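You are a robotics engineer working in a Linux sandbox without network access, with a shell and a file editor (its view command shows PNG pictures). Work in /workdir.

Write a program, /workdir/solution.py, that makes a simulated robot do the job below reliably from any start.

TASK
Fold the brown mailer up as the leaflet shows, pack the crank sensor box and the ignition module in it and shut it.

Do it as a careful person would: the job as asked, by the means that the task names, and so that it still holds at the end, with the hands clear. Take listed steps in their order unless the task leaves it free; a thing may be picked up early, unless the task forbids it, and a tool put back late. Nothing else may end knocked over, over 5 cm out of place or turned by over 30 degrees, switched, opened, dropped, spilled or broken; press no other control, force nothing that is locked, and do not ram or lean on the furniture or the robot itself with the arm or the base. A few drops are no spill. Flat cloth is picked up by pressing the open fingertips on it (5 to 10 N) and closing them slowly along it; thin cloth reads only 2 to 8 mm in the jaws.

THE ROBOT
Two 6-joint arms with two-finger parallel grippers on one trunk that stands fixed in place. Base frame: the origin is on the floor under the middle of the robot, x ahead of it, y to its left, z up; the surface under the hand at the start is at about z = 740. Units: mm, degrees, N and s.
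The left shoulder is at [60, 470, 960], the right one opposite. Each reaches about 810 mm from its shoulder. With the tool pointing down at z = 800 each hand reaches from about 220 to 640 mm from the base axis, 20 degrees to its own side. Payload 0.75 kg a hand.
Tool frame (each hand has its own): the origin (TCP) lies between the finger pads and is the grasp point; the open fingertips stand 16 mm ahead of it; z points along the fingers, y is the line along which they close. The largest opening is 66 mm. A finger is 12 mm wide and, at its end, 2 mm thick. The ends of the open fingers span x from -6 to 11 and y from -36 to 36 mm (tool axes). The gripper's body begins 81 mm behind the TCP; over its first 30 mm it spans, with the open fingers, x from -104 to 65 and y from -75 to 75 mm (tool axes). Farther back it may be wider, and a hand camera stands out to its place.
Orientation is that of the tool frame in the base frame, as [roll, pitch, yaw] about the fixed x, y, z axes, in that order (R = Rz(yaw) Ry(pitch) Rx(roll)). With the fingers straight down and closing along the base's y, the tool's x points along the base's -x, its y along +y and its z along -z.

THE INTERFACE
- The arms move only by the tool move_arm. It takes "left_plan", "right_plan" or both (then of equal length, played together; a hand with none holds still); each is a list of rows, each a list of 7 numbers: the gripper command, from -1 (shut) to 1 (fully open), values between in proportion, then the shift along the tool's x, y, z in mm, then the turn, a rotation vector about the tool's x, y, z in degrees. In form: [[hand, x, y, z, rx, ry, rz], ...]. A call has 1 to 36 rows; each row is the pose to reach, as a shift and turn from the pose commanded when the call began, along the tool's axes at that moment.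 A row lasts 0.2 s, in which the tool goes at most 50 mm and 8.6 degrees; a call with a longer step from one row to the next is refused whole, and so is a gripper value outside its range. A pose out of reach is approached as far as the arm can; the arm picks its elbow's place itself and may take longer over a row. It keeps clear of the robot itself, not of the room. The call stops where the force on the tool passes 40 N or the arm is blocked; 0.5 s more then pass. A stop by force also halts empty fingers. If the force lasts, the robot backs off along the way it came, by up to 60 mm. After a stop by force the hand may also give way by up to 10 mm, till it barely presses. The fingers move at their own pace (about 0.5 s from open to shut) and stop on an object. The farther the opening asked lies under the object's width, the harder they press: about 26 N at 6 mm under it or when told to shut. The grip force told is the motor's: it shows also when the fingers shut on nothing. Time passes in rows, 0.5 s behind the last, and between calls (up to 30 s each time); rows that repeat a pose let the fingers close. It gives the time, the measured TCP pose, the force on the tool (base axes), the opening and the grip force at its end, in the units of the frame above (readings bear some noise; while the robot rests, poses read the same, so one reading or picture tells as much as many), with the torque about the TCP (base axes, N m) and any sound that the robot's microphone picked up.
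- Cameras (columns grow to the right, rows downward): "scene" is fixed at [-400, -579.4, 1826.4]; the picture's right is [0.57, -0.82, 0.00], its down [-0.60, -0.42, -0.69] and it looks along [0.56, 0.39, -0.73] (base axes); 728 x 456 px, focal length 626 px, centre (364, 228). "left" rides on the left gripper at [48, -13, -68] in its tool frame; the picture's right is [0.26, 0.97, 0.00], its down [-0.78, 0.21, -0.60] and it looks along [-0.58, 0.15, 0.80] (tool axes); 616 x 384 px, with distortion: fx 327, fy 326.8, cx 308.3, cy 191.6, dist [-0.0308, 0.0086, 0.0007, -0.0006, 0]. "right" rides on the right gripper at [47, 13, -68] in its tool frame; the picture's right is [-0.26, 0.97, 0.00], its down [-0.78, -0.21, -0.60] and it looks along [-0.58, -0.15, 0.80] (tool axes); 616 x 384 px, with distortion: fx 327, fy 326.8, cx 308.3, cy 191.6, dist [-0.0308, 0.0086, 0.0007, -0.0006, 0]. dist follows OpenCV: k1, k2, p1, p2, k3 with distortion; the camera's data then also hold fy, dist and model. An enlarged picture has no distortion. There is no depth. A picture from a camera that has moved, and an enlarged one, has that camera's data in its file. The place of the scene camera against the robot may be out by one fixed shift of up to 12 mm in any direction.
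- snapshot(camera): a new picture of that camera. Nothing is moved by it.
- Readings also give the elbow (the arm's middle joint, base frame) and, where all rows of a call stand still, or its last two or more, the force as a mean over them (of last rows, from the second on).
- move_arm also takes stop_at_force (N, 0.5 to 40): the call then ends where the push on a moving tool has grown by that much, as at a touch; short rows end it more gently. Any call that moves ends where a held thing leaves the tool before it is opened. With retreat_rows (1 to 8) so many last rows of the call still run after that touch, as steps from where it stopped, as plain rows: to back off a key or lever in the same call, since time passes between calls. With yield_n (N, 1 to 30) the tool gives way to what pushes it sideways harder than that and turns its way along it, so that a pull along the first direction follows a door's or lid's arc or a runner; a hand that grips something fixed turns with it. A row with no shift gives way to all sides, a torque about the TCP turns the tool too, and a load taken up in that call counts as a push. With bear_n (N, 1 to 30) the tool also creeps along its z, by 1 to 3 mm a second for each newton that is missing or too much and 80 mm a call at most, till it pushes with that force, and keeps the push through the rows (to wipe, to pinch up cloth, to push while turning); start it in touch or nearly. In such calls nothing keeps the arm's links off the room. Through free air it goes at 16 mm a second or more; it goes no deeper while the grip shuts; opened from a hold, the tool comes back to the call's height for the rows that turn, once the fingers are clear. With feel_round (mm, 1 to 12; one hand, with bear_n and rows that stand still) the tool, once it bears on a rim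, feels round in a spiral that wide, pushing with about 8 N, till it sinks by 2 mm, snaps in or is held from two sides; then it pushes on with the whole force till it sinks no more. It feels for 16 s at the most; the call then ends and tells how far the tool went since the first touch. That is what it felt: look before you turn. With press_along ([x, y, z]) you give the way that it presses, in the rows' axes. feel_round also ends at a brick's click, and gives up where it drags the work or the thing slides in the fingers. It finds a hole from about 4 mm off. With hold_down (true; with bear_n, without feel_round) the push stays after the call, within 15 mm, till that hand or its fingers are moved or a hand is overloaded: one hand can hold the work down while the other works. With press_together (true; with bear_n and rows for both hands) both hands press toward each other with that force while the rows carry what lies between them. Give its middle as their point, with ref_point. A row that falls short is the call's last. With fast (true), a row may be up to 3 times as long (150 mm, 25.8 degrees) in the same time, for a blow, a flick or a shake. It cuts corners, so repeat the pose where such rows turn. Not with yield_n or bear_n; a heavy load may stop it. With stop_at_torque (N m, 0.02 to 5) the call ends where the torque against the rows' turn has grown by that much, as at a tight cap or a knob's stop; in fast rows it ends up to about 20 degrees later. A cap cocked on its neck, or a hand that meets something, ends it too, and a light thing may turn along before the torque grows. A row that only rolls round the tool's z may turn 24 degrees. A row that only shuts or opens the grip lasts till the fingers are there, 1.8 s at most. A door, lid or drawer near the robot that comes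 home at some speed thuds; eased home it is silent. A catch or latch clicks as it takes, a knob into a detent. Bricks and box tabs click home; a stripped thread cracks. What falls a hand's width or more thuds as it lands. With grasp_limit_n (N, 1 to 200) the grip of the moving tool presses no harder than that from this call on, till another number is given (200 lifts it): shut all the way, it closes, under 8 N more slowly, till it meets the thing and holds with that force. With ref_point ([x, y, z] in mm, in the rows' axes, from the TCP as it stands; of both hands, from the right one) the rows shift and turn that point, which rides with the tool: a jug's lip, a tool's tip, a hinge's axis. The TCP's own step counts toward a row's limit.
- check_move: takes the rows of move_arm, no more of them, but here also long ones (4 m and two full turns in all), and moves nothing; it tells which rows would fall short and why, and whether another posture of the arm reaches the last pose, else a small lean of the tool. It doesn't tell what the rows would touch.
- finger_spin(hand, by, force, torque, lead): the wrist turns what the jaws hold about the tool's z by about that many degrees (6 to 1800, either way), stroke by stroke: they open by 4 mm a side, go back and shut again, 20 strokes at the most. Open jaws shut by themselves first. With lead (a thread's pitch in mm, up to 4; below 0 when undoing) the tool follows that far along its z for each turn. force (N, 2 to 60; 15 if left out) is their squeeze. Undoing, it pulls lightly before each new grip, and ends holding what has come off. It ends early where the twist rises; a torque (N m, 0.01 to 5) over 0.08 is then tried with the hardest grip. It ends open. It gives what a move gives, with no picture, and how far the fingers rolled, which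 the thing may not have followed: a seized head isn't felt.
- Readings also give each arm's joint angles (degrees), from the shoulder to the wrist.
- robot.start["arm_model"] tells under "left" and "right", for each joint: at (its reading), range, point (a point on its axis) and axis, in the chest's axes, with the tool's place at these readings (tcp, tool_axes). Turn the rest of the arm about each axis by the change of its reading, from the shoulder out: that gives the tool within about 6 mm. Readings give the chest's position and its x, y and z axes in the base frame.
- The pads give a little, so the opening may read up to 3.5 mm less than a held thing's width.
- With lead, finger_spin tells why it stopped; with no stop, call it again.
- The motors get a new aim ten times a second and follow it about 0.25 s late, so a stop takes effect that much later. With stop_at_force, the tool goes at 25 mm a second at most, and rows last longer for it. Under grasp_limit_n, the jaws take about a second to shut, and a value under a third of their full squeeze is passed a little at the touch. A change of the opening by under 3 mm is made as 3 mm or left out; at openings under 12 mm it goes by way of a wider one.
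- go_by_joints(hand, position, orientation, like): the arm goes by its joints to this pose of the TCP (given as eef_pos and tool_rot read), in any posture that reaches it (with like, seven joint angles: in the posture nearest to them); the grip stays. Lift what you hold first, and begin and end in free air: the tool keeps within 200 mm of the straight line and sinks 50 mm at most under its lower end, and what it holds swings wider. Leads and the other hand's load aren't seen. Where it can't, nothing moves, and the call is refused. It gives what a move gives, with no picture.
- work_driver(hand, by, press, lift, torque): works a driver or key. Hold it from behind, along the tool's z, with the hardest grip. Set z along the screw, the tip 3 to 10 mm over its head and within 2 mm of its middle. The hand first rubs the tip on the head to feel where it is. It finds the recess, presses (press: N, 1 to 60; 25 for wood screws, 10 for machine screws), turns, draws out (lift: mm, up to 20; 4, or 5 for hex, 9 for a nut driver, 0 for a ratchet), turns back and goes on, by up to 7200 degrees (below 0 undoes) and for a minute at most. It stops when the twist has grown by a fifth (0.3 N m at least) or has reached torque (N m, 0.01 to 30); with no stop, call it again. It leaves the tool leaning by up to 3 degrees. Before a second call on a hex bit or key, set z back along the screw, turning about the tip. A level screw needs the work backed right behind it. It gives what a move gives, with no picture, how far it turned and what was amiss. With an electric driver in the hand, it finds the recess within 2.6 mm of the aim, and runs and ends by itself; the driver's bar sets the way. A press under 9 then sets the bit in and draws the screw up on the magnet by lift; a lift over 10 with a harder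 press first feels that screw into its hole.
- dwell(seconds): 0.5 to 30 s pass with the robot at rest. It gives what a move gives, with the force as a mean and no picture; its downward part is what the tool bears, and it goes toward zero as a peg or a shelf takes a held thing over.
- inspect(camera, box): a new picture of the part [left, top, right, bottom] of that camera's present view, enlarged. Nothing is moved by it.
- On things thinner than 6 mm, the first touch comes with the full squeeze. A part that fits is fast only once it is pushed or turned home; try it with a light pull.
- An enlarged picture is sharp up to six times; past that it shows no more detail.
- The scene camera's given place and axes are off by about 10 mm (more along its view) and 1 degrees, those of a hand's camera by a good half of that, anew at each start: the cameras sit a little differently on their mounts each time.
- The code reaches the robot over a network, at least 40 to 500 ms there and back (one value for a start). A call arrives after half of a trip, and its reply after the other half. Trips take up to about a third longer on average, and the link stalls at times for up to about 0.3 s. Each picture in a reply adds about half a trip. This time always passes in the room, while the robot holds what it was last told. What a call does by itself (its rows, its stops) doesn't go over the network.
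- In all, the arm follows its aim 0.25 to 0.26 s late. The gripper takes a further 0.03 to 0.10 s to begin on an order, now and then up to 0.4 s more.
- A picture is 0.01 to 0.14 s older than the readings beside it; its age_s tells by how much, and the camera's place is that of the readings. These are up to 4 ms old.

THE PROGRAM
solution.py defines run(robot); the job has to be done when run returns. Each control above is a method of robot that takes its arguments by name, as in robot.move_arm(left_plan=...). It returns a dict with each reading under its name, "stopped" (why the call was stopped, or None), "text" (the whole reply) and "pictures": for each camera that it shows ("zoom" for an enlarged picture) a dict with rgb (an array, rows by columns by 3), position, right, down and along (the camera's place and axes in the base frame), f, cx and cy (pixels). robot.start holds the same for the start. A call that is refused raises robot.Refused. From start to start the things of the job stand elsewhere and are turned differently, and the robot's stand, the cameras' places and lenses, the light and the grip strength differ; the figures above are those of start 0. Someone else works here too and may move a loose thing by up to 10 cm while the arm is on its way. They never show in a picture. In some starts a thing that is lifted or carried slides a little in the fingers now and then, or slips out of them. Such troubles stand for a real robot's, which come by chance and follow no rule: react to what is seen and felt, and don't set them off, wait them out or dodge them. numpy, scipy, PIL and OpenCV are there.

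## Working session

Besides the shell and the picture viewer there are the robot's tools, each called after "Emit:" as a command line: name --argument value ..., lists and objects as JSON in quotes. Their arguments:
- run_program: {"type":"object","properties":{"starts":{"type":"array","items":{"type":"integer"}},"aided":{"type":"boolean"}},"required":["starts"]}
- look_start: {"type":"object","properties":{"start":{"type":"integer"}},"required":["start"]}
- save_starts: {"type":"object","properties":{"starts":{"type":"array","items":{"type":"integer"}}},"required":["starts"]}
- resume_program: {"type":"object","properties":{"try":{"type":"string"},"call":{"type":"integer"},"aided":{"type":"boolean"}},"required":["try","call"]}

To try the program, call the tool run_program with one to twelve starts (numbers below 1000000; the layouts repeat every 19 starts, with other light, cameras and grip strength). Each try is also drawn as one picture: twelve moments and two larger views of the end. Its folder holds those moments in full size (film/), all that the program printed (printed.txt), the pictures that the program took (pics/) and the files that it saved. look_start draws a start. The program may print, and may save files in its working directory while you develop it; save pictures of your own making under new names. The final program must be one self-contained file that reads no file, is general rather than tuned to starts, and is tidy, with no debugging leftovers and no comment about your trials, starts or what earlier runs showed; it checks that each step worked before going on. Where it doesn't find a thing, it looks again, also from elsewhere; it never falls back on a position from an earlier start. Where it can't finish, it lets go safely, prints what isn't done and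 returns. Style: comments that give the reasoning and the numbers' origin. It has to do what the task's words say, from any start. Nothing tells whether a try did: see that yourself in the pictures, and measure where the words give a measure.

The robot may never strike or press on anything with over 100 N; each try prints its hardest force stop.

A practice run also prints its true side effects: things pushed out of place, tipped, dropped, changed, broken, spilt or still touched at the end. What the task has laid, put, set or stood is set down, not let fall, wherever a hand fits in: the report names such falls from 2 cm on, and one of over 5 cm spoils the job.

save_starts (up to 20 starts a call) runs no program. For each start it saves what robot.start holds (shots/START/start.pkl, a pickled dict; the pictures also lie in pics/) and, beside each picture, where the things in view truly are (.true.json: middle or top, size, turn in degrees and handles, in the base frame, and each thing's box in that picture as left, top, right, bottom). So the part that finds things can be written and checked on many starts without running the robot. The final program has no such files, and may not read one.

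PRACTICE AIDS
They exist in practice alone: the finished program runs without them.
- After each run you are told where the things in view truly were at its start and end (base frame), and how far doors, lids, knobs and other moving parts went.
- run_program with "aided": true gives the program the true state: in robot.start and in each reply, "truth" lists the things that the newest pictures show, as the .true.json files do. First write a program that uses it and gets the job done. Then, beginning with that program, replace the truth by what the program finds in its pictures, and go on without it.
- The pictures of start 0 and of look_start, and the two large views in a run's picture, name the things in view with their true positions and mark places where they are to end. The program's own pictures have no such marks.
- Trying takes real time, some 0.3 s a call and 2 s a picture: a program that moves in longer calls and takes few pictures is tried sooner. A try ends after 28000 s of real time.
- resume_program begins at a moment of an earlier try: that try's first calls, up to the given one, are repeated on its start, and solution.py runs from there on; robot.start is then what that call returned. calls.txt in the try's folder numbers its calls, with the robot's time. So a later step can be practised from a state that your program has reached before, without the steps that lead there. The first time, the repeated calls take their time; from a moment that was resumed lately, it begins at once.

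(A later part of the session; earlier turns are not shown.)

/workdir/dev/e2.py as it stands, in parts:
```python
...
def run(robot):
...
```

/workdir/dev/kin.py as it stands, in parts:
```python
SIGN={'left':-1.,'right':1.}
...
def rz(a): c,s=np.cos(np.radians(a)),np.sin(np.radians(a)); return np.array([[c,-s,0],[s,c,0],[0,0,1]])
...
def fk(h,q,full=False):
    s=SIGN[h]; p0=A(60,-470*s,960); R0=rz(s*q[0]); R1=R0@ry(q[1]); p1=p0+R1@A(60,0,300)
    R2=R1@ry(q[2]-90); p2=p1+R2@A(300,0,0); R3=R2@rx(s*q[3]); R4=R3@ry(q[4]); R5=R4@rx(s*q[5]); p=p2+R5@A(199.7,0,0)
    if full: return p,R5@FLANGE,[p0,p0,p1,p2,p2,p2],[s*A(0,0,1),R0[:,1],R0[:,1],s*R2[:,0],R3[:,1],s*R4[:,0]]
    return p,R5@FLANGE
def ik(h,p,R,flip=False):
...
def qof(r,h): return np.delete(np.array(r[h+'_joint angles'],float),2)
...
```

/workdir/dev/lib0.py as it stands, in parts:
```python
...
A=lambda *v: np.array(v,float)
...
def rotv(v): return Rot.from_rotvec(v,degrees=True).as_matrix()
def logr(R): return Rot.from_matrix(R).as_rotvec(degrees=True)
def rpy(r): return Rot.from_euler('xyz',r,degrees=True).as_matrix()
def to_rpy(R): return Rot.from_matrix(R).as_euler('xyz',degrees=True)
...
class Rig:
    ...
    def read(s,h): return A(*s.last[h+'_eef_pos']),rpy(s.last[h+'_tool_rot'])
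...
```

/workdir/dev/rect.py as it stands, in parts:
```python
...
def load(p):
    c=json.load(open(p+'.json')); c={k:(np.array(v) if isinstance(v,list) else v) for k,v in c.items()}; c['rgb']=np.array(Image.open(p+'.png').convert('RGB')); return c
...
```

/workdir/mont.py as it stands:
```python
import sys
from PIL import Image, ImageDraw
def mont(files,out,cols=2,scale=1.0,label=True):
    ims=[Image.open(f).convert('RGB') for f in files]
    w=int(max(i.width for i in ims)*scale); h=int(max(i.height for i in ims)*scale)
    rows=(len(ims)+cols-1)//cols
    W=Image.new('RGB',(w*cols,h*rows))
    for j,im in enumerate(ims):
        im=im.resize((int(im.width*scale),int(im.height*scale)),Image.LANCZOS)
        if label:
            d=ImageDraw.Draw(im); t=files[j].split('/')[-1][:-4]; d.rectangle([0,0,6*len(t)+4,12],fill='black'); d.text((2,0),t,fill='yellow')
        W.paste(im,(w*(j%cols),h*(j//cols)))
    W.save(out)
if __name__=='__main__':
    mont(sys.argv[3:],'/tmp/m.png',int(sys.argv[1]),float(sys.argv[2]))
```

Emit:
run_program --starts '[12,31]' --aided true

```text
start 12: the program ran to its end; ended at 151 s after 118 calls; force stops 0; side effects: none; picture: runs/004_start12/film.png
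truly, at the start (base frame, mm): brown mailer middle [349.0, -58.0, 741.0], turned -87.0 degrees; crank sensor box middle [336.0, -364.0, 749.0], turned 153.0 degrees; brown mailer inside top [353.0, -57.0, 743.0], turned -87.0 degrees; ignition module middle [399.0, 300.0, 748.0], turned -128.0 degrees; brown mailer left wall top middle [340.0, 102.0, 742.0], turned to -0.0 degrees (shut 90.0, open 0.0); brown mailer left outer wall middle [342.0, 67.0, 742.0], turned to -0.0 degrees (shut 90.0, open 0.0); brown mailer left inner wall middle [338.0, 136.0, 742.0], turned to -0.0 degrees (shut 90.0, open 0.0); brown mailer left front ear middle [259.0, 51.0, 742.0], turned to -0.0 degrees (shut 90.0, open 0.0); brown mailer left back ear middle [427.0, 60.0, 741.0], turned to 0.0 degrees (shut 90.0, open 0.0); brown mailer front wall middle [264.0, -62.0, 741.0], turned to 0.0 degrees (shut 90.0, open 0.0); brown mailer back wall middle [434.0, -53.0, 741.0], turned to -0.0 degrees (shut 90.0, open 0.0); brown mailer left lid wing middle [513.0, 57.0, 741.0], turned to 0.0 degrees (shut 90.0, open 0.0); brown mailer right inner wall middle [359.0, -252.0, 741.0], turned to -0.0 degrees (shut 90.0, open 0.0); brown mailer right wall top middle [358.0, -217.0, 741.0], turned to -0.0 degrees (shut 90.0, open 0.0); brown mailer right outer wall middle [356.0, -183.0, 741.0], turned to -0.0 degrees (shut 90.0, open 0.0); brown mailer right front ear middle [271.0, -176.0, 741.0], turned to -0.0 degrees (shut 90.0, open 0.0)
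truly, at the end (base frame, mm): brown mailer middle [349.0, -58.0, 741.0], turned -87.0 degrees; crank sensor box middle [336.0, -364.0, 749.0], turned 153.0 degrees; brown mailer inside top [353.0, -57.0, 743.0], turned -87.0 degrees; ignition module middle [399.0, 300.0, 748.0], turned -128.0 degrees; brown mailer right inner wall middle [359.0, -252.0, 741.0], turned to -0.0 degrees (shut 90.0, open 0.0); brown mailer right wall top middle [358.0, -217.0, 741.0], turned to -0.0 degrees (shut 90.0, open 0.0); brown mailer right outer wall middle [356.0, -183.0, 741.0], turned to -0.0 degrees (shut 90.0, open 0.0); brown mailer right front ear middle [271.0, -176.0, 741.0], turned to -0.0 degrees (shut 90.0, open 0.0); brown mailer right back ear middle [439.0, -167.0, 741.0], turned to 0.0 degrees (shut 90.0, open 0.0); brown mailer left inner wall middle [338.0, 136.0, 742.0], turned to -0.0 degrees (shut 90.0, open 0.0); brown mailer left wall top middle [340.0, 102.0, 742.0], turned to -0.0 degrees (shut 90.0, open 0.0); brown mailer right lid wing middle [524.0, -154.0, 741.0], turned to 0.0 degrees (shut 90.0, open 0.0)
truly, parts that move: brown mailer left wall top turns from 90 (shut) to 0 (open) degrees: -0 at the start, -0 to -0 on the way, -0 at the end; brown mailer left outer wall turns from 90 (shut) to 0 (open) degrees: -0 at the start, -0 to -0 on the way, -0 at the end; brown mailer left inner wall turns from 90 (shut) to 0 (open) degrees: -0 at the start, -0 to -0 on the way, -0 at the end; brown mailer left front ear turns from 90 (shut) to 0 (open) degrees: -0 at the start, -0 to -0 on the way, -0 at the end; brown mailer left back ear turns from 90 (shut) to 0 (open) degrees: 0 at the start, 0 to 0 on the way, 0 at the end; brown mailer front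 wall turns from 90 (shut) to 0 (open) degrees: 0 at the start, 0 to 0 on the way, 0 at the end; brown mailer back wall turns from 90 (shut) to 0 (open) degrees: -0 at the start, -0 to -0 on the way, -0 at the end; brown mailer left lid wing turns from 90 (shut) to 0 (open) degrees: 0 at the start, 0 to 0 on the way, 0 at the end

start 31: the program ran to its end; ended at 147 s after 118 calls; force stops 0; side effects: none; picture: runs/004_start31/film.png
truly, at the start (base frame, mm): brown mailer middle [349.0, -58.0, 741.0], turned -87.0 degrees; crank sensor box middle [336.0, -364.0, 749.0], turned 153.0 degrees; brown mailer inside top [353.0, -57.0, 743.0], turned -87.0 degrees; ignition module middle [399.0, 300.0, 748.0], turned -128.0 degrees; brown mailer left inner wall middle [338.0, 136.0, 742.0], turned to -0.0 degrees (shut 90.0, open 0.0); brown mailer right outer wall middle [356.0, -183.0, 741.0], turned to -0.0 degrees (shut 90.0, open 0.0); brown mailer left wall top middle [340.0, 102.0, 742.0], turned to -0.0 degrees (shut 90.0, open 0.0); brown mailer right wall top middle [358.0, -217.0, 741.0], turned to -0.0 degrees (shut 90.0, open 0.0); brown mailer right back ear middle [439.0, -167.0, 741.0], turned to 0.0 degrees (shut 90.0, open 0.0); brown mailer left outer wall middle [342.0, 67.0, 742.0], turned to -0.0 degrees (shut 90.0, open 0.0); brown mailer left back ear middle [427.0, 60.0, 741.0], turned to 0.0 degrees (shut 90.0, open 0.0); brown mailer right inner wall middle [359.0, -252.0, 741.0], turned to -0.0 degrees (shut 90.0, open 0.0); brown mailer right front ear middle [271.0, -176.0, 741.0], turned to -0.0 degrees (shut 90.0, open 0.0); brown mailer back wall middle [434.0, -53.0, 741.0], turned to -0.0 degrees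 (shut 90.0, open 0.0); brown mailer left lid wing middle [513.0, 57.0, 741.0], turned to 0.0 degrees (shut 90.0, open 0.0); brown mailer left front ear middle [259.0, 51.0, 742.0], turned to -0.0 degrees (shut 90.0, open 0.0)
truly, at the end (base frame, mm): brown mailer middle [349.0, -58.0, 741.0], turned -87.0 degrees; crank sensor box middle [336.0, -364.0, 749.0], turned 153.0 degrees; brown mailer inside top [353.0, -57.0, 743.0], turned -87.0 degrees; ignition module middle [399.0, 300.0, 748.0], turned -128.0 degrees; brown mailer right inner wall middle [359.0, -252.0, 741.0], turned to -0.0 degrees (shut 90.0, open 0.0); brown mailer right wall top middle [358.0, -217.0, 741.0], turned to -0.0 degrees (shut 90.0, open 0.0); brown mailer right outer wall middle [356.0, -183.0, 741.0], turned to -0.0 degrees (shut 90.0, open 0.0); brown mailer right front ear middle [271.0, -176.0, 741.0], turned to -0.0 degrees (shut 90.0, open 0.0); brown mailer right back ear middle [439.0, -167.0, 741.0], turned to 0.0 degrees (shut 90.0, open 0.0); brown mailer left inner wall middle [338.0, 136.0, 742.0], turned to -0.0 degrees (shut 90.0, open 0.0); brown mailer left wall top middle [340.0, 102.0, 742.0], turned to -0.0 degrees (shut 90.0, open 0.0); brown mailer right lid wing middle [524.0, -154.0, 741.0], turned to 0.0 degrees (shut 90.0, open 0.0)
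truly, parts that move: brown mailer left inner wall turns from 90 (shut) to 0 (open) degrees: -0 at the start, -0 to -0 on the way, -0 at the end; brown mailer right outer wall turns from 90 (shut) to 0 (open) degrees: -0 at the start, -0 to -0 on the way, -0 at the end; brown mailer left wall top turns from 90 (shut) to 0 (open) degrees: -0 at the start, -0 to -0 on the way, -0 at the end; brown mailer right wall top turns from 90 (shut) to 0 (open) degrees: -0 at the start, -0 to -0 on the way, -0 at the end; brown mailer right back ear turns from 90 (shut) to 0 (open) degrees: 0 at the start, 0 to 0 on the way, 0 at the end; brown mailer left outer wall turns from 90 (shut) to 0 (open) degrees: -0 at the start, -0 to -0 on the way, -0 at the end; brown mailer left back ear turns from 90 (shut) to 0 (open) degrees: 0 at the start, 0 to 0 on the way, 0 at the end; brown mailer right inner wall turns from 90 (shut) to 0 (open) degrees: -0 at the start, -0 to -0 on the way, -0 at the end
```

```bash
cd /workdir; cat > dev/flat.py <<'EOF'
from scipy.ndimage import map_coordinates
HALF=[(-107,0),(-110,7),(-117,10),(-117,89.8),(-115.3,89.8),(-114,115),(-100,139),(-61,139),(-57,135),(-55.4,135),(-55.4,156.3),(-51.5,156.3),(-48.7,223.3),(-39,223.3),(-36.5,226.5),(-20,226.5),(-17.5,223.3),
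 (17.5,223.3),(20,226.5),(36.5,226.5),(39,223.3),(48.7,223.3),(51.5,156.3),(55.4,156.3),(55.4,135),(57,135),(61,139),(100,139),(114,115),(115.3,89.8),(117,89.8),(117,82),(120,82),(124,97),(132,109),(147,123),(165,135.5),(197,135.5),(214,82),(221.6,82),(221.6,77.5),(259,77.5),(268,75),(275,68),(277.6,59),(277.6,0)]
def outline_samples(step=4.0):
    P=np.array(HALF+[(x,-y) for x,y in HALF[-2:0:-1]],float); pts=[];nr=[]
    for a,b in zip(P,np.roll(P,-1,0)):
        L=np.linalg.norm(b-a)
        if L<9: continue
        t=(b-a)/L; k=max(1,int((L-4)/step))
        for f in (np.arange(k)+0.5)/k*(L-4)+2: pts.append(a+f*t); nr.append((-t[1],t[0]))
    return np.array(pts),np.array(nr)
OUT_P,OUT_N=outline_samples()
def campose(c): return np.array(c['position'],float),Rot.from_matrix(np.column_stack([c['right'],c['down'],c['along']])).as_matrix()
def project(c,p,R,P):
    d=(P-p)@R; z=np.maximum(d[...,2],1e-3); x=d[...,0]/z; y=d[...,1]/z
    if 'dist' in c:
        k1,k2,p1,p2,k3=c['dist']; r2=np.minimum(x*x+y*y,3); s=1+k1*r2+k2*r2*r2
        x,y=x*s+2*p1*x*y+p2*(r2+2*x*x),y*s+p1*(r2+2*y*y)+2*p2*x*y
    return np.stack([c['cx']+c['f']*x,c['cy']+c.get('fy',c['f'])*y],-1)
def samp(im,uv): return map_coordinates(im,[uv[...,1]-0.5,uv[...,0]-0.5],order=1,mode='nearest')
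def fit_flat(c,p,R,reach=(40,25,15,8,5,3,3)):
    """camera pose in the blank's frame (z=0: table)"""
    rgb=cv2.GaussianBlur(c['rgb'].astype(np.float32),(0,0),0.7); H,W=rgb.shape[:2]
    lum=rgb.mean(2); tan=(rgb[...,0]-rgb[...,2])/(lum+20)
    P=np.c_[OUT_P,np.full(len(OUT_P),3.0)]; N=np.c_[OUT_N,np.zeros(len(OUT_P))]; p0,R0=p.copy(),R.copy()
    for r in reach:
        uv=project(c,p,R,P); t=project(c,p,R,P+np.cross(N,A(0,0,1)))-uv; n=np.c_[t[:,1],-t[:,0]]; n/=np.linalg.norm(n,axis=1)[:,None]+1e-9
        n*=np.sign(((project(c,p,R,P+N)-uv)*n).sum(1))[:,None]
        s=np.arange(-r-3,r+3.1,0.5); X=uv[:,None]+s[None,:,None]*n[:,None]
        ins=(X[...,0]>1)&(X[...,0]<W-1)&(X[...,1]>1)&(X[...,1]<H-1)
        T=samp(tan,X); Lm=samp(lum,X)
        ok=ins[:,:-12]&ins[:,12:]&(T[:,:-12]>0.18)&(T[:,12:]<T[:,:-12]-0.08)&(Lm[:,12:]>45)&(Lm[:,:-12]>90)
        g=(Lm[:,4:-8]-Lm[:,8:-4])*ok; k=np.argmax(g*(1-0.3*np.abs(s[6:-6])/r),1); i=np.arange(len(k)); good=(g[i,k]>8)&(k>0)&(k<g.shape[1]-1)&(((P-p)@R)[:,2]>30)
        gg=(Lm[:,4:-8]-Lm[:,8:-4]); kk=np.clip(k,1,g.shape[1]-2); a,b,d=gg[i,kk-1],gg[i,kk],gg[i,kk+1]
        off=s[6:-6][k]+0.5*np.clip(0.5*(a-d)/np.minimum(a-2*b+d,-1e-6),-1,1)
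        tgt=(uv+off[:,None]*n)[good]; ng=n[good]; Pg=P[good]
        if good.sum()<10: return None
        for it in range(4):
            f=lambda x:((project(c,p+x[:3],rotv(x[3:])@R,Pg)-tgt)*ng).sum(1)
            e=f(np.zeros(6)); J=np.column_stack([(f(np.eye(6)[j]*0.01)-e)/0.01 for j in range(6)])
            sg=max(0.5,r/5); w=1/(1+(e/sg)**2)/sg**2; pr=A(*[1/15**2]*3,*[1/5**2]*3)*10
            Hs=J.T@(J*w[:,None]); x=-np.linalg.solve(Hs+np.diag(pr*(1 if r>5 else 0.1)),J.T@(w*e)+pr*(1 if r>5 else 0.1)*np.r_[p-p0,logr(R@R0.T)])
            p=p+x[:3]; R=rotv(x[3:])@R
    return dict(p=p,R=R,n=int((np.abs(e)<1.5).sum()),rms=float(np.sqrt(np.mean(np.minimum(e*e,4)))),H=Hs,P=Pg,tgt=tgt,nrm=ng,e=e,idx=np.where(good)[0])
def draw_flat(c,p,R,fit=None):
    im=c['rgb'].copy(); P=np.array(HALF+[(x,-y) for x,y in HALF[-2:0:-1]],float); P=np.c_[P,np.full(len(P),3.)]
    cv2.polylines(im,[np.int32((project(c,p,R,P)-0.5)*16)],True,(255,0,0),1,cv2.LINE_AA,4)
    if fit:
        for u in fit['tgt']: cv2.circle(im,(int(u[0]),int(u[1])),1,(0,200,0),-1)
    return im
EOF
cat > dev/a2.py <<'EOF'
for f in('lib0','kin','flat'): exec(open(f'dev/{f}.py').read())
import glob,sys
out=[];ims=[]
for run in('runs/004_start12','runs/004_start31'):
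    Bp,BR=A(349,-57.7,740),rz(3.05)
    for f in sorted(glob.glob(run+'/[lrs][eic]*.pkl')):
        d=pickle.load(open(f,'rb')); c=d['pic']; p,R=campose(c); p=BR.T@(p-Bp); R=BR.T@R
        F=fit_flat(c,p,R); h=f.split('/')[-1][:-6]
        if F is None: print(f,'none'); continue
        if h in SIGN:
            tp,tR=BR.T@(A(*d['last'][h+'_eef_pos'])-Bp),BR.T@rpy(d['last'][h+'_tool_rot']); D=F['R']@R.T; tp2=F['p']+D@(tp-p)
            if run.endswith('12'): print(f[-11:-4],F['n'],f"{F['rms']:.2f}",'dTCP',tp2-tp,'rot tool',tR.T@logr(D),'q',qof(d['last'],h))
            out.append(dict(run=run,h=h,q=qof(d['last'],h),F=F,c={k:v for k,v in c.items() if k!='rgb'},last=d['last'],cmd=d['cmd'][h]))
        else: print(f,F['n'],F['rms'],F['p']-p,logr(F['R']@R.T))
        ims.append(draw_flat(c,F['p'],F['R'],F)[:384,:616])
pickle.dump(out,open('/tmp/cal.pkl','wb'))
Image.fromarray(np.vstack([np.hstack(ims[i:i+3]) for i in(0,20,40)])).resize((1386,864)).save('/tmp/m.png')
EOF
python3 dev/a2.py
```

```text
/left00 193 0.49 dTCP [-0.3 -0.8  3.2] rot tool [-0.1 -0.2 -1.9] q [ 62.5  30.7  74.9  -2.9  72.5 -14.2]
/left01 153 0.51 dTCP [-4.6 -2.1  2.3] rot tool [ 0.2 -0.1 -2.1] q [ 70.3  32.2  93.2 -30.9  43.7  32.3]
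/left02 239 0.45 dTCP [ 1.5 -0.   4. ] rot tool [-0.5  0.  -1.9] q [ 53.3   1.  118.7   3.5  38.4 -50.5]
/left03 211 0.54 dTCP [-4.9 -2.1  2.7] rot tool [ 0.6  0.  -2. ] q [ 78.9  17.5  94.4 -21.5  63.8  49.4]
/left04 143 0.38 dTCP [ 2.5 -0.6  3.2] rot tool [-0.7  0.2 -1.8] q [ 50.2  30.   90.1   8.9  46.7 -69.2]
/left05 185 0.36 dTCP [0.7 2.4 1.5] rot tool [-0.9  0.3 -2. ] q [ 43.3  15.7 117.6  53.6  28.4 -70.5]
/left06 137 0.40 dTCP [2.1 0.1 2.7] rot tool [-0.8  0.2 -1.8] q [ 51.8  36.   67.6   3.8  68.7 -69.4]
/left07 134 0.44 dTCP [-2.6 -1.7  3.3] rot tool [ 0.5 -0.1 -2.1] q [54.  29.  88.8  7.3 54.5 31.4]
/left08 107 0.53 dTCP [-5.8 -2.9  1. ] rot tool [ 0.7  0.3 -2.1] q [ 71.9  31.7  96.7 -38.9  39.7  80.7]
/left09 140 0.37 dTCP [-0.6  0.6  2.8] rot tool [-0.7 -0.3 -1.9] q [ 63.5  24.7  97.4 -13.5  41.2 -39.6]
/left10 140 0.70 dTCP [-3.2  0.6  1.1] rot tool [ 0.6 -0.5 -1.7] q [64.8 29.9 75.2 -2.4 67.3 31.2]
/left11 194 0.48 dTCP [-1.4  0.8  1.7] rot tool [-0.2 -0.4 -1.9] q [ 42.1  19.6 109.   36.9  40.3 -10.4]
/left12 113 0.67 dTCP [ 2.7 -2.   1.7] rot tool [-1.   0.3 -2.1] q [ 56.7  37.3  65.6   3.6  69.6 -99.4]
/left13 157 0.52 dTCP [-2.1  0.   2.5] rot tool [ 0.1 -0.4 -1.9] q [ 54.9  18.3 100.4  15.9  44.3   7.3]
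/left14 197 0.46 dTCP [ 1.3 -0.3  3.1] rot tool [-0.1 -0.2 -1.8] q [ 55.5  32.7  67.7   0.1  81.  -26.3]
/left15 137 0.56 dTCP [1.8 0.5 2.2] rot tool [-1.3  0.6 -2. ] q [ 54.4  44.4  39.8   2.2  93.7 -99.9]
/left16 108 0.28 dTCP [1.5 2.1 3.1] rot tool [-0.8  0.  -1.8] q [ 53.6  33.4  96.7  12.7  26.5 -62.9]
/left17 217 0.51 dTCP [-5.2 -1.8  1.9] rot tool [ 0.6 -0.1 -1.9] q [ 68.2   7.  111.7  -7.6  39.5  56.3]
right00 169 0.53 dTCP [-6.2  8.6 10.8] rot tool [-0.2 -2.7 -2.9] q [ 58.1   5.2 104.5   0.8  62.6  68.2]
right01 226 0.53 dTCP [-5.9 -9.1  4.9] rot tool [ 0.1  1.  -3.9] q [  25.8   -3.   143.7   62.2   25.5 -121.7]
right02 130 0.63 dTCP [-6.   7.7  8.8] rot tool [ 0.2 -2.9 -2.9] q [55.9 30.3 85.2  0.7 65.1 58. ]
right03 177 0.54 dTCP [-13.2  -5.2   2.7] rot tool [ 1.6 -0.2 -3.7] q [ 26.1   6.4 141.1  83.7  34.8 -53.4]
right04 164 0.56 dTCP [-6.2  9.7 10.1] rot tool [-1.1 -2.6 -2.9] q [ 61.1   5.9 104.1  -2.1  61.9  88.4]
right05 196 0.43 dTCP [-5.4  2.  11.5] rot tool [ 1.6 -1.1 -3.5] q [ 57.8   3.4 115.  -16.   51.2 -11.8]
right06 175 0.57 dTCP [-10.4   7.5  10.2] rot tool [-0.8 -2.1 -3.6] q [ 65.2   2.5 118.   -8.1  40.8  78.4]
right07 130 0.29 dTCP [ 3.4 -3.7  9.4] rot tool [-0.4  1.3 -3.6] q [  36.8   13.1  110.7   15.3   43.7 -135.2]
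right08 151 0.51 dTCP [-9.   8.8  9.1] rot tool [-1.1 -2.4 -3.4] q [ 58.5  10.8 110.9 -12.   47.1  81.3]
right09 182 0.54 dTCP [-3.  -1.2 10.8] rot tool [ 1.2 -0.5 -3.9] q [ 50.3  12.  117.6  -8.4  35.8 -43.8]
right10 174 0.51 dTCP [-8.9 11.  10. ] rot tool [-1.3 -2.4 -3.1] q [ 71.1  10.8  99.8 -11.   59.4  95.6]
right11 144 0.73 dTCP [-6.3  8.4  9.7] rot tool [-0.6 -2.6 -3. ] q [55.3 20.4 94.5 -0.4 55.4 75.2]
right12 73 0.29 dTCP [ 4.9 -0.   9.6] rot tool [-0.3  1.6 -3.3] q [  42.8   28.5   94.1    3.5   54.7 -124.9]
right13 143 0.36 dTCP [-8.  14.4 11. ] rot tool [-1.8 -1.5 -3.2] q [ 66.7  12.2 103.3 -18.2  53.7 122.6]
right14 110 0.42 dTCP [-2.2 -7.7  4.2] rot tool [ 0.6  1.1 -3.7] q [ 34.2  18.8 120.   45.6  37.4 -95.6]
right15 104 0.49 dTCP [-10.7  12.2  11.2] rot tool [-1.4 -1.2 -3.6] q [ 60.   15.2 119.8 -20.8  31.8 109.6]
right16 181 0.46 dTCP [-7.9 12.4 11.7] rot tool [-1.9 -1.2 -3.3] q [ 70.3   9.8 103.9 -16.3  52.2 129.7]
right17 213 0.52 dTCP [-4.9 -5.2  8.2] rot tool [ 1. -0. -4.] q [ 36.5  -4.  137.6  24.1  24.2 -68.7]
runs/004_start12/scene.pkl 244 0.23164980558946677 [-15.7   0.7   0.4] [ 0.4 -0.  -0.3]
runs/004_start31/scene.pkl 181 0.3694856534239166 [-13.2  -0.1  -6.8] [1.1 0.1 0.5]<string>:47: RuntimeWarning: invalid value encountered in cast
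```

View /tmp/m.png

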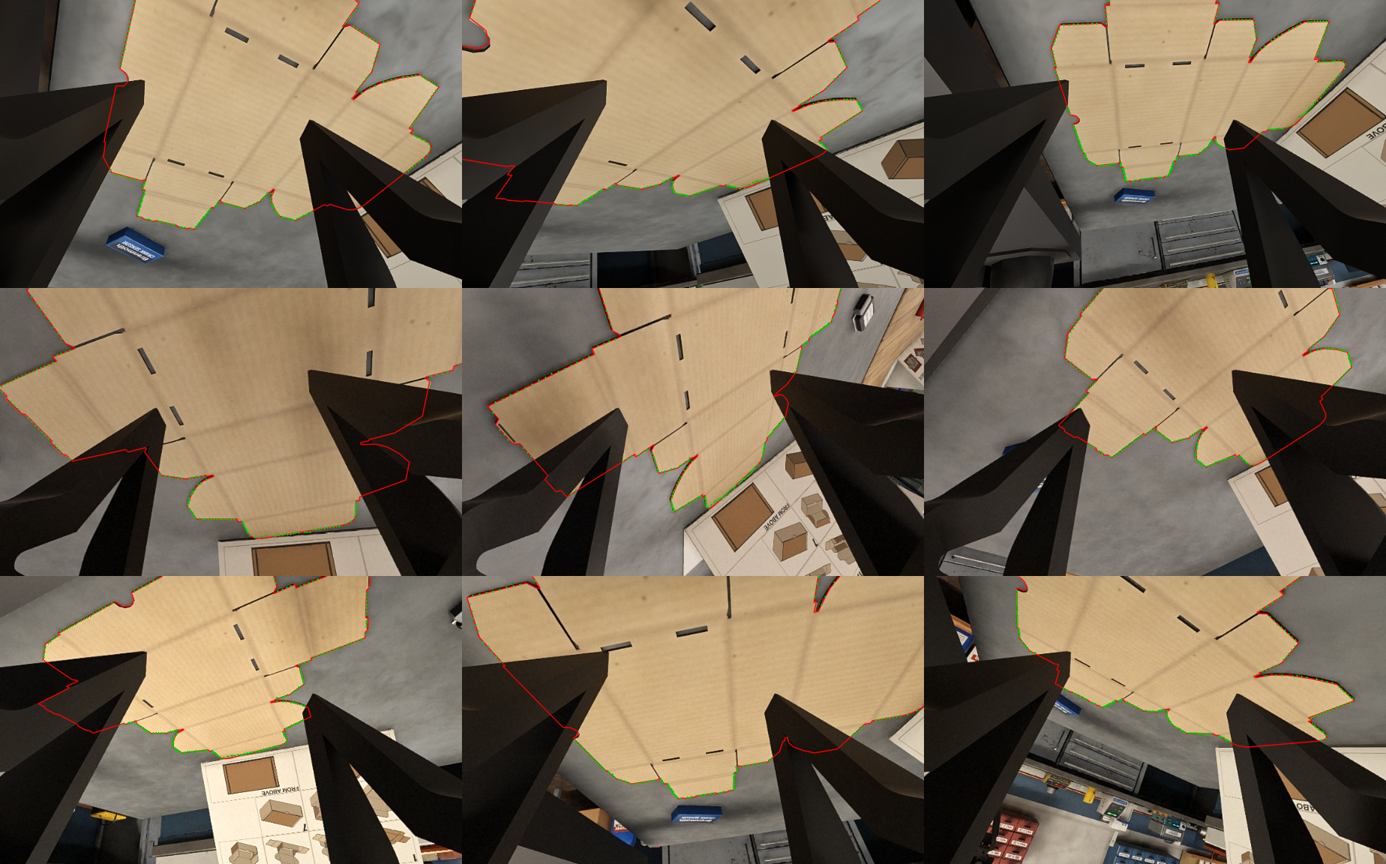

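```bash
cd /workdir; cat > dev/a3.py <<'EOF'
for f in('lib0','kin','flat'): exec(open(f'dev/{f}.py').read())
from scipy.optimize import least_squares
np.set_printoptions(precision=2)
D=pickle.load(open('/tmp/cal.pkl','rb'))
Bp,BR=A(349,-57.7,740),rz(3.05)
def grav(h,q):
    p,R,P,Z=fk(h,q,True)
    ms=[(0.8,(P[1]+P[2])/2+A(0,0,30),2),(0.7,(P[2]+P[3])/2,3),(0.85,P[3]+R@A(-10,0,85),6)]
    return np.array([sum(np.cross(c-P[j],A(0,0,-9.81*m))@Z[j] for m,c,k in ms if j<k)/1000 for j in range(6)])
for run in sorted({d['run'] for d in D}):
  for h in SIGN:
    S=[d for d in D if d['run']==run and d['h']==h]
    for d in S:
        d['tp'],d['tR']=A(*d['last'][h+'_eef_pos']),rpy(d['last'][h+'_tool_rot']); d['qq']=ik(h,d['tp'],d['tR']); d['g']=grav(h,d['qq'])
        cp,cR=campose(d['c']); d['mp'],d['mR']=d['tR'].T@(cp-d['tp']),d['tR'].T@cR
    mp=np.mean([d['mp'] for d in S],0); mR=Rot.from_matrix([d['mR'] for d in S]).mean().as_matrix()
    def pose(x,d):
        p,R=fk(h,d['qq']+x[:6]+x[12:18]*d['g']); return BR.T@(p+R@(mp+x[6:9])-Bp),BR.T@R@rotv(x[9:12])@mR
    for mode in(0,1):
        def res(x):
            o=[]
            for d in S:
                p,R=pose(x,d); F=d['F']; e=np.r_[p-F['p'],logr(R@F['R'].T)]
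                C=np.linalg.inv(F['H'])*20+np.diag([0.5**2]*3+[0.1**2]*3); o.append(np.linalg.cholesky(np.linalg.inv(C)).T@e)
            return np.r_[np.concatenate(o),x[:6]/3,x[6:9]/3,x[9:12]/1,x[12:]/(2 if mode else 1e-4)]
        r=least_squares(res,np.zeros(18)); x=r.x
        E=[]
        for d in S:
            p,R=pose(x,d); F=d['F']; Dl=F['R']@R.T; t=BR.T@(d['tp']-Bp); E.append(np.r_[F['p']+Dl@(t-p)-t,logr(Dl)])
        E=np.array(E)
        print(run[-2:],h,mode,f'cost {r.cost:.0f} dq',x[:6],'cam',x[6:12],'g',x[12:] if mode else '','\n      rms',np.sqrt((E**2).mean(0)))
EOF
python3 dev/a3.py
```

```text
12 left 0 cost 10 dq [ 0.24  0.02 -0.06  0.02 -0.78  1.83] cam [ 2.49  0.15 -2.9  -0.1   0.47 -0.28] g  
      rms [0.57 1.07 0.67 0.17 0.15 0.12]
12 left 1 cost 10 dq [ 0.25  0.02 -0.27  0.02 -0.76  1.84] cam [ 2.49  0.18 -2.97 -0.11  0.46 -0.28] g [ 0.    0.    0.06  0.11 -0.07  0.53] 
      rms [0.57 1.07 0.64 0.18 0.15 0.12]
12 right 0 cost 49 dq [ 1.14  0.15 -0.03 -2.1  -1.17 -0.88] cam [  6.78   1.57 -10.55  -0.06  -0.6   -0.08] g  
      rms [0.75 1.49 0.76 0.29 0.23 0.18]
12 right 1 cost 40 dq [ 1.21 -0.26 -0.24 -2.22 -1.26 -0.74] cam [  6.72   1.68 -10.3   -0.09  -0.61  -0.08] g [-0.    0.06  0.09  0.27  0.61  0.92] 
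      rms [0.73 1.54 0.61 0.28 0.17 0.15]
31 left 0 cost 10 dq [ 0.23  0.01 -0.05  0.02 -0.78  2.37] cam [ 1.6  -0.41 -2.03  0.05 -0.11 -0.26] g  
      rms [0.59 1.1  0.74 0.17 0.15 0.1 ]
31 left 1 cost 10 dq [ 0.24 -0.06 -0.15  0.02 -0.77  2.38] cam [ 1.59 -0.39 -2.04  0.04 -0.1  -0.27] g [ 0.    0.01  0.03  0.04 -0.05  0.8 ] 
      rms [0.59 1.1  0.71 0.18 0.15 0.09]
31 right 0 cost 58 dq [ 1.13  0.36 -0.2  -2.08 -1.13 -1.34] cam [-12.62  -6.03   7.8   -0.15   0.21   0.11] g  
      rms [0.79 1.44 0.78 0.33 0.24 0.19]
31 right 1 cost 50 dq [ 1.2  -0.09 -0.29 -2.19 -1.22 -1.21] cam [-12.73  -5.97   8.16  -0.18   0.23   0.12] g [0.   0.07 0.06 0.03 0.55 1.4 ] 
      rms [0.76 1.55 0.72 0.31 0.19 0.17]
```

```bash
cd /workdir; python3 - <<'EOF'
for f in('lib0','kin','flat'): exec(open(f'dev/{f}.py').read())
for r in('12','31'):
  for h in SIGN:
    d=pickle.load(open(f'runs/004_start{r}/{h}03.pkl','rb')); c=d['pic']; tp,tR=A(*d['last'][h+'_eef_pos']),rpy(d['last'][h+'_tool_rot']); cp,cR=campose(c)
    print(r,h,tR.T@(cp-tp),to_rpy(tR.T@cR),c['f'],c['cx'],c['cy'],d['last'][h+'_gripper_width'])
EOF
python3 mont.py 3 0.8 runs/004_start12/right03.png runs/004_start31/right03.png runs/004_start31/left03.png runs/004_start12/shut_right.png runs/004_start31/shut_right.png runs/004_start31/shut_left.png
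```

```text
12 left [ 47.3 -12.5 -68.1] [-36.5   0.   75.2] 327.0 308.3 191.6 66.0
12 right [ 48.4  12.6 -66.7] [-36.6  -0.  105. ] 327.0 308.3 191.6 66.0
31 left [ 47.2 -12.2 -68.1] [-36.7   0.   75.1] 327.0 308.3 191.6 66.0
31 right [ 48.3  12.8 -66.6] [-36.7  -0.  104.8] 327.0 308.3 191.6 66.0
```

View /tmp/m.png

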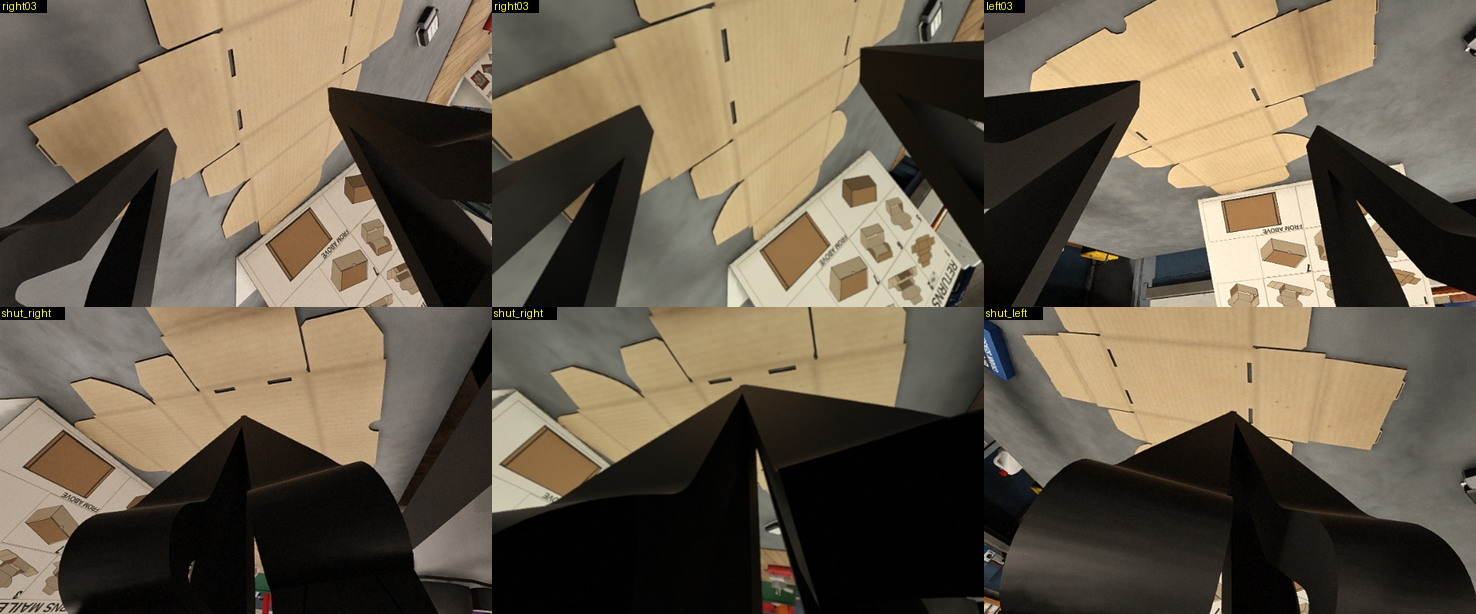

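```bash
cd /workdir; cat > dev/a4.py <<'EOF'
for f in('lib0','kin','flat'): exec(open(f'dev/{f}.py').read())
np.set_printoptions(precision=2)
D=pickle.load(open('/tmp/cal.pkl','rb'))
exec(open('dev/a3.py').read().split('def grav')[1].split('for run')[0].join(['def grav','']))
for run in sorted({d['run'] for d in D}):
  for h in SIGN:
    S=[d for d in D if d['run']==run and d['h']==h]
    qc=np.array([ik(h,*d['cmd']) for d in S]); q=np.array([ik(h,A(*d['last'][h+'_eef_pos']),rpy(d['last'][h+'_tool_rot'])) for d in S]); g=np.array([grav(h,x) for x in q])
    dq=np.sign(np.diff(qc,axis=0)); e=(q-qc)[1:]; g=g[1:]
    print(run,h)
    for j in range(6):
        X=np.c_[g[:,j],dq[:,j]]; b=np.linalg.lstsq(X,e[:,j],rcond=None)[0]; print('  j',j,'coef g,dir',b,'res',(e[:,j]-X@b).std().round(2),'mean g',g[:,j].mean().round(2),e[:8,j])
EOF
python3 dev/a4.py
```

```text
runs/004_start12 left
  j 0 coef g,dir [ 0.   -0.24] res 0.05 mean g 0.0 [-0.3   0.25 -0.21  0.21  0.26 -0.28 -0.17 -0.19]
  j 1 coef g,dir [ 0.16 -0.67] res 0.08 mean g 6.78 [0.4  1.39 0.33 0.42 1.5  0.46 1.8  0.57]
  j 2 coef g,dir [ 0.16 -0.43] res 0.14 mean g 3.31 [ 0.14  0.    1.15  0.9  -0.12  1.06  0.3  -0.23]
  j 3 coef g,dir [ 1.18 -0.08] res 0.22 mean g -0.02 [ 0.56  0.    0.04 -0.18 -0.81 -0.2  -0.31  0.49]
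  j 4 coef g,dir [ 0.22 -0.13] res 0.15 mean g 0.16 [ 0.03  0.23 -0.31  0.18  0.25 -0.04  0.01  0.58]
  j 5 coef g,dir [ 3.1 -0.3] res 0.21 mean g -0.0 [-0.81  0.3  -0.29  0.38  0.39 -0.17 -0.09 -0.66]
runs/004_start12 right
  j 0 coef g,dir [ 0.   -0.29] res 0.12 mean g 0.0 [ 0.21 -0.35  0.44 -0.22  0.39 -0.18  0.4  -0.37]
  j 1 coef g,dir [ 0.16 -0.57] res 0.11 mean g 5.26 [1.03 0.37 1.14 1.13 1.42 1.26 0.35 1.46]
  j 2 coef g,dir [ 0.17 -0.39] res 0.22 mean g 3.04 [ 0.    1.16 -0.29  1.1   0.06  0.18  0.99  0.82]
  j 3 coef g,dir [ 0.86 -0.15] res 0.26 mean g 0.02 [ 0.03  0.28 -0.97  0.07  0.02 -0.27 -0.29  0.3 ]
  j 4 coef g,dir [ 0.54 -0.1 ] res 0.14 mean g 0.08 [ 0.11 -0.35 -0.18 -0.14  0.19  0.03 -0.03 -0.03]
  j 5 coef g,dir [ 8.69 -0.59] res 0.26 mean g 0.01 [ 0.1  -0.72  1.3  -0.41  0.45 -0.17  0.54 -0.45]
runs/004_start31 left
  j 0 coef g,dir [ 0.   -0.26] res 0.09 mean g 0.0 [-0.24  0.21 -0.25  0.14  0.3  -0.33 -0.43 -0.08]
  j 1 coef g,dir [ 0.16 -0.65] res 0.1 mean g 6.78 [0.43 1.31 0.38 0.5  1.44 0.54 1.93 0.54]
  j 2 coef g,dir [ 0.14 -0.36] res 0.19 mean g 3.31 [ 0.1   0.19  0.97  0.88  0.25  0.91  0.   -0.04]
  j 3 coef g,dir [ 0.44 -0.03] res 0.24 mean g -0.02 [0.55 0.01 0.14 0.14 0.37 0.12 0.19 0.07]
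  j 4 coef g,dir [ 0.51 -0.01] res 0.21 mean g 0.16 [ 0.06 -0.01 -0.11  0.31  0.01  0.25  0.24  0.39]
  j 5 coef g,dir [-1.1  -0.33] res 0.25 mean g -0.0 [-0.75 -0.03 -0.35 -0.09 -0.04 -0.31 -0.77 -0.17]
runs/004_start31 right
  j 0 coef g,dir [ 0.   -0.26] res 0.08 mean g 0.0 [ 0.36 -0.27  0.38 -0.35  0.25 -0.24  0.24 -0.26]
  j 1 coef g,dir [ 0.16 -0.55] res 0.12 mean g 5.26 [0.95 0.45 1.04 1.06 1.32 1.24 0.38 1.39]
  j 2 coef g,dir [ 0.17 -0.39] res 0.21 mean g 3.04 [-0.04  0.94 -0.11  0.99  0.13  0.21  0.94  0.76]
  j 3 coef g,dir [ 1.14 -0.08] res 0.18 mean g 0.02 [-0.55 -0.08 -0.62  0.16  0.34  0.25 -0.28  0.07]
  j 4 coef g,dir [ 0.62 -0.05] res 0.14 mean g 0.08 [-0.01 -0.06 -0.17 -0.06 -0.01  0.14 -0.   -0.03]
  j 5 coef g,dir [ 4.23 -0.51] res 0.2 mean g 0.01 [ 0.73 -0.49  0.92 -0.28  0.38 -0.74  0.49 -0.34]
```

```bash
cd /workdir; python3 - <<'EOF'
for f in('lib0','kin','flat'): exec(open(f'dev/{f}.py').read())
import glob
rows=[]
for r,h in(('12','left'),('12','right'),('31','right')):
    ims=np.array([np.array(Image.open(f)) for f in sorted(glob.glob(f'runs/004_start{r}/{h}??.png'))]).astype(float)
    m=ims.mean(0); m=np.uint8(np.clip((m/255)**0.5*300,0,255))
    Image.fromarray(m).save(f'/tmp/mean_{r}{h}.png')
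    C={'12left':[(185,115),(410,170)],'12right':[(210,170),(415,120)],'31right':[(190,145),(465,75)]}[r+h]
    rows.append(np.vstack([cv2.resize(m[y-30:y+30,x-30:x+30],None,fx=6,fy=6,interpolation=cv2.INTER_CUBIC) for x,y in C]))
Image.fromarray(np.hstack(rows)).save('/tmp/m.png')
EOF
```

```text
(no output)
```

View /tmp/m.png

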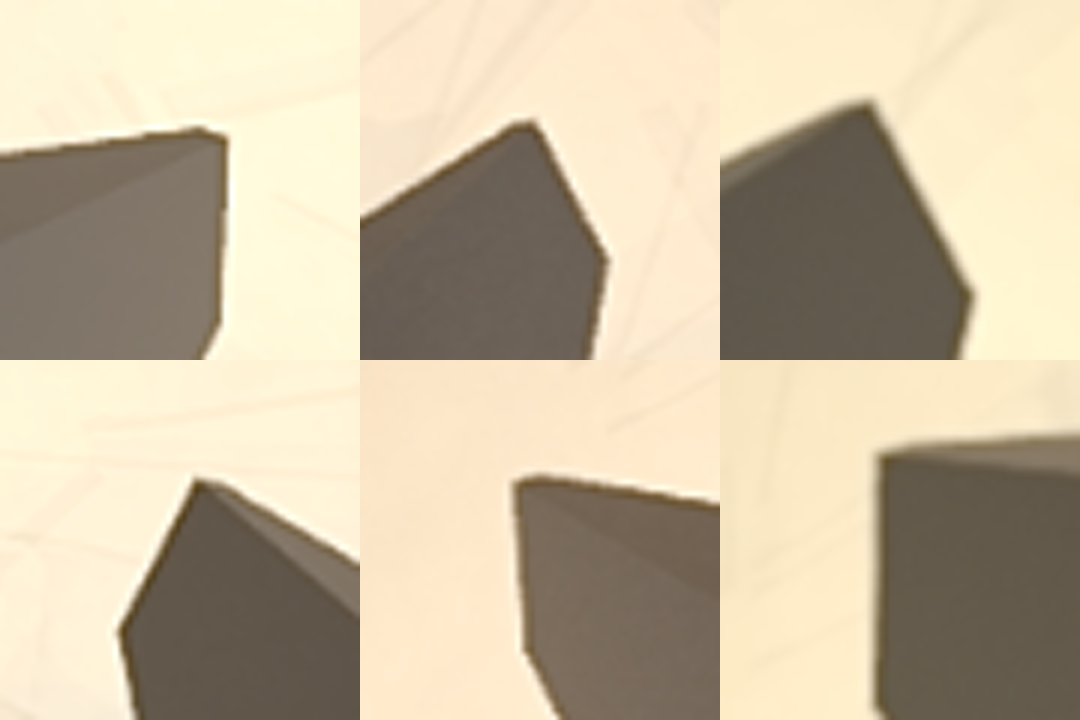

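```bash
cd /workdir; python3 - <<'EOF'
for f in('lib0','kin','flat'): exec(open(f'dev/{f}.py').read())
np.set_printoptions(precision=2)
K=np.array([[327,0,308.3],[0,326.8,191.6],[0,0,1]]); dist=A(-0.0308,0.0086,0.0007,-0.0006,0)
for nm,mp,mr,x,px in[('12L',A(47.2,-12.4,-68.2),[-36.6,0,75.1],A(2.49,0.15,-2.9,-0.1,0.47,-0.28),[(192.8,108.2),(191.7,139.2),(412.8,160),(399.8,185.3)]),
 ('12R',A(48.35,12.6,-66.7),[-36.6,0,104.9],A(6.78,1.57,-10.55,-0.06,-0.6,-0.08),[(209,160.3),(221.5,183.3),(410.5,110.5),(412.5,138.5)]),
 ('31R',A(48.35,12.6,-66.7),[-36.6,0,104.9],A(-12.62,-6.03,7.8,-0.15,0.21,0.11),[(185.7,131.7),(202.3,164),(461.2,60.8),(460.8,103.3)])]:
    p=mp+x[:3]; R=rotv(x[3:])@rpy(mr); u=cv2.undistortPoints(np.array(px)[:,None],K,dist)[:,0]; d=np.c_[u,np.ones(4)]@R.T
    print(nm,(p+d*((16-p[2])/d[:,2])[:,None])[:,:2].tolist().__repr__()[:0],(p+d*((16-p[2])/d[:,2])[:,None])[:,:2].ravel())
EOF
```

```text
12L  [  7.82 -33.92  -2.06 -33.62   8.42  32.83  -1.47  32.95]
12R  [  7.98 -32.25  -1.87 -32.09   8.53  34.23  -1.27  34.13]
31R  [  8.56 -32.51  -1.26 -32.67   8.46  34.52  -1.68  34.45]
```

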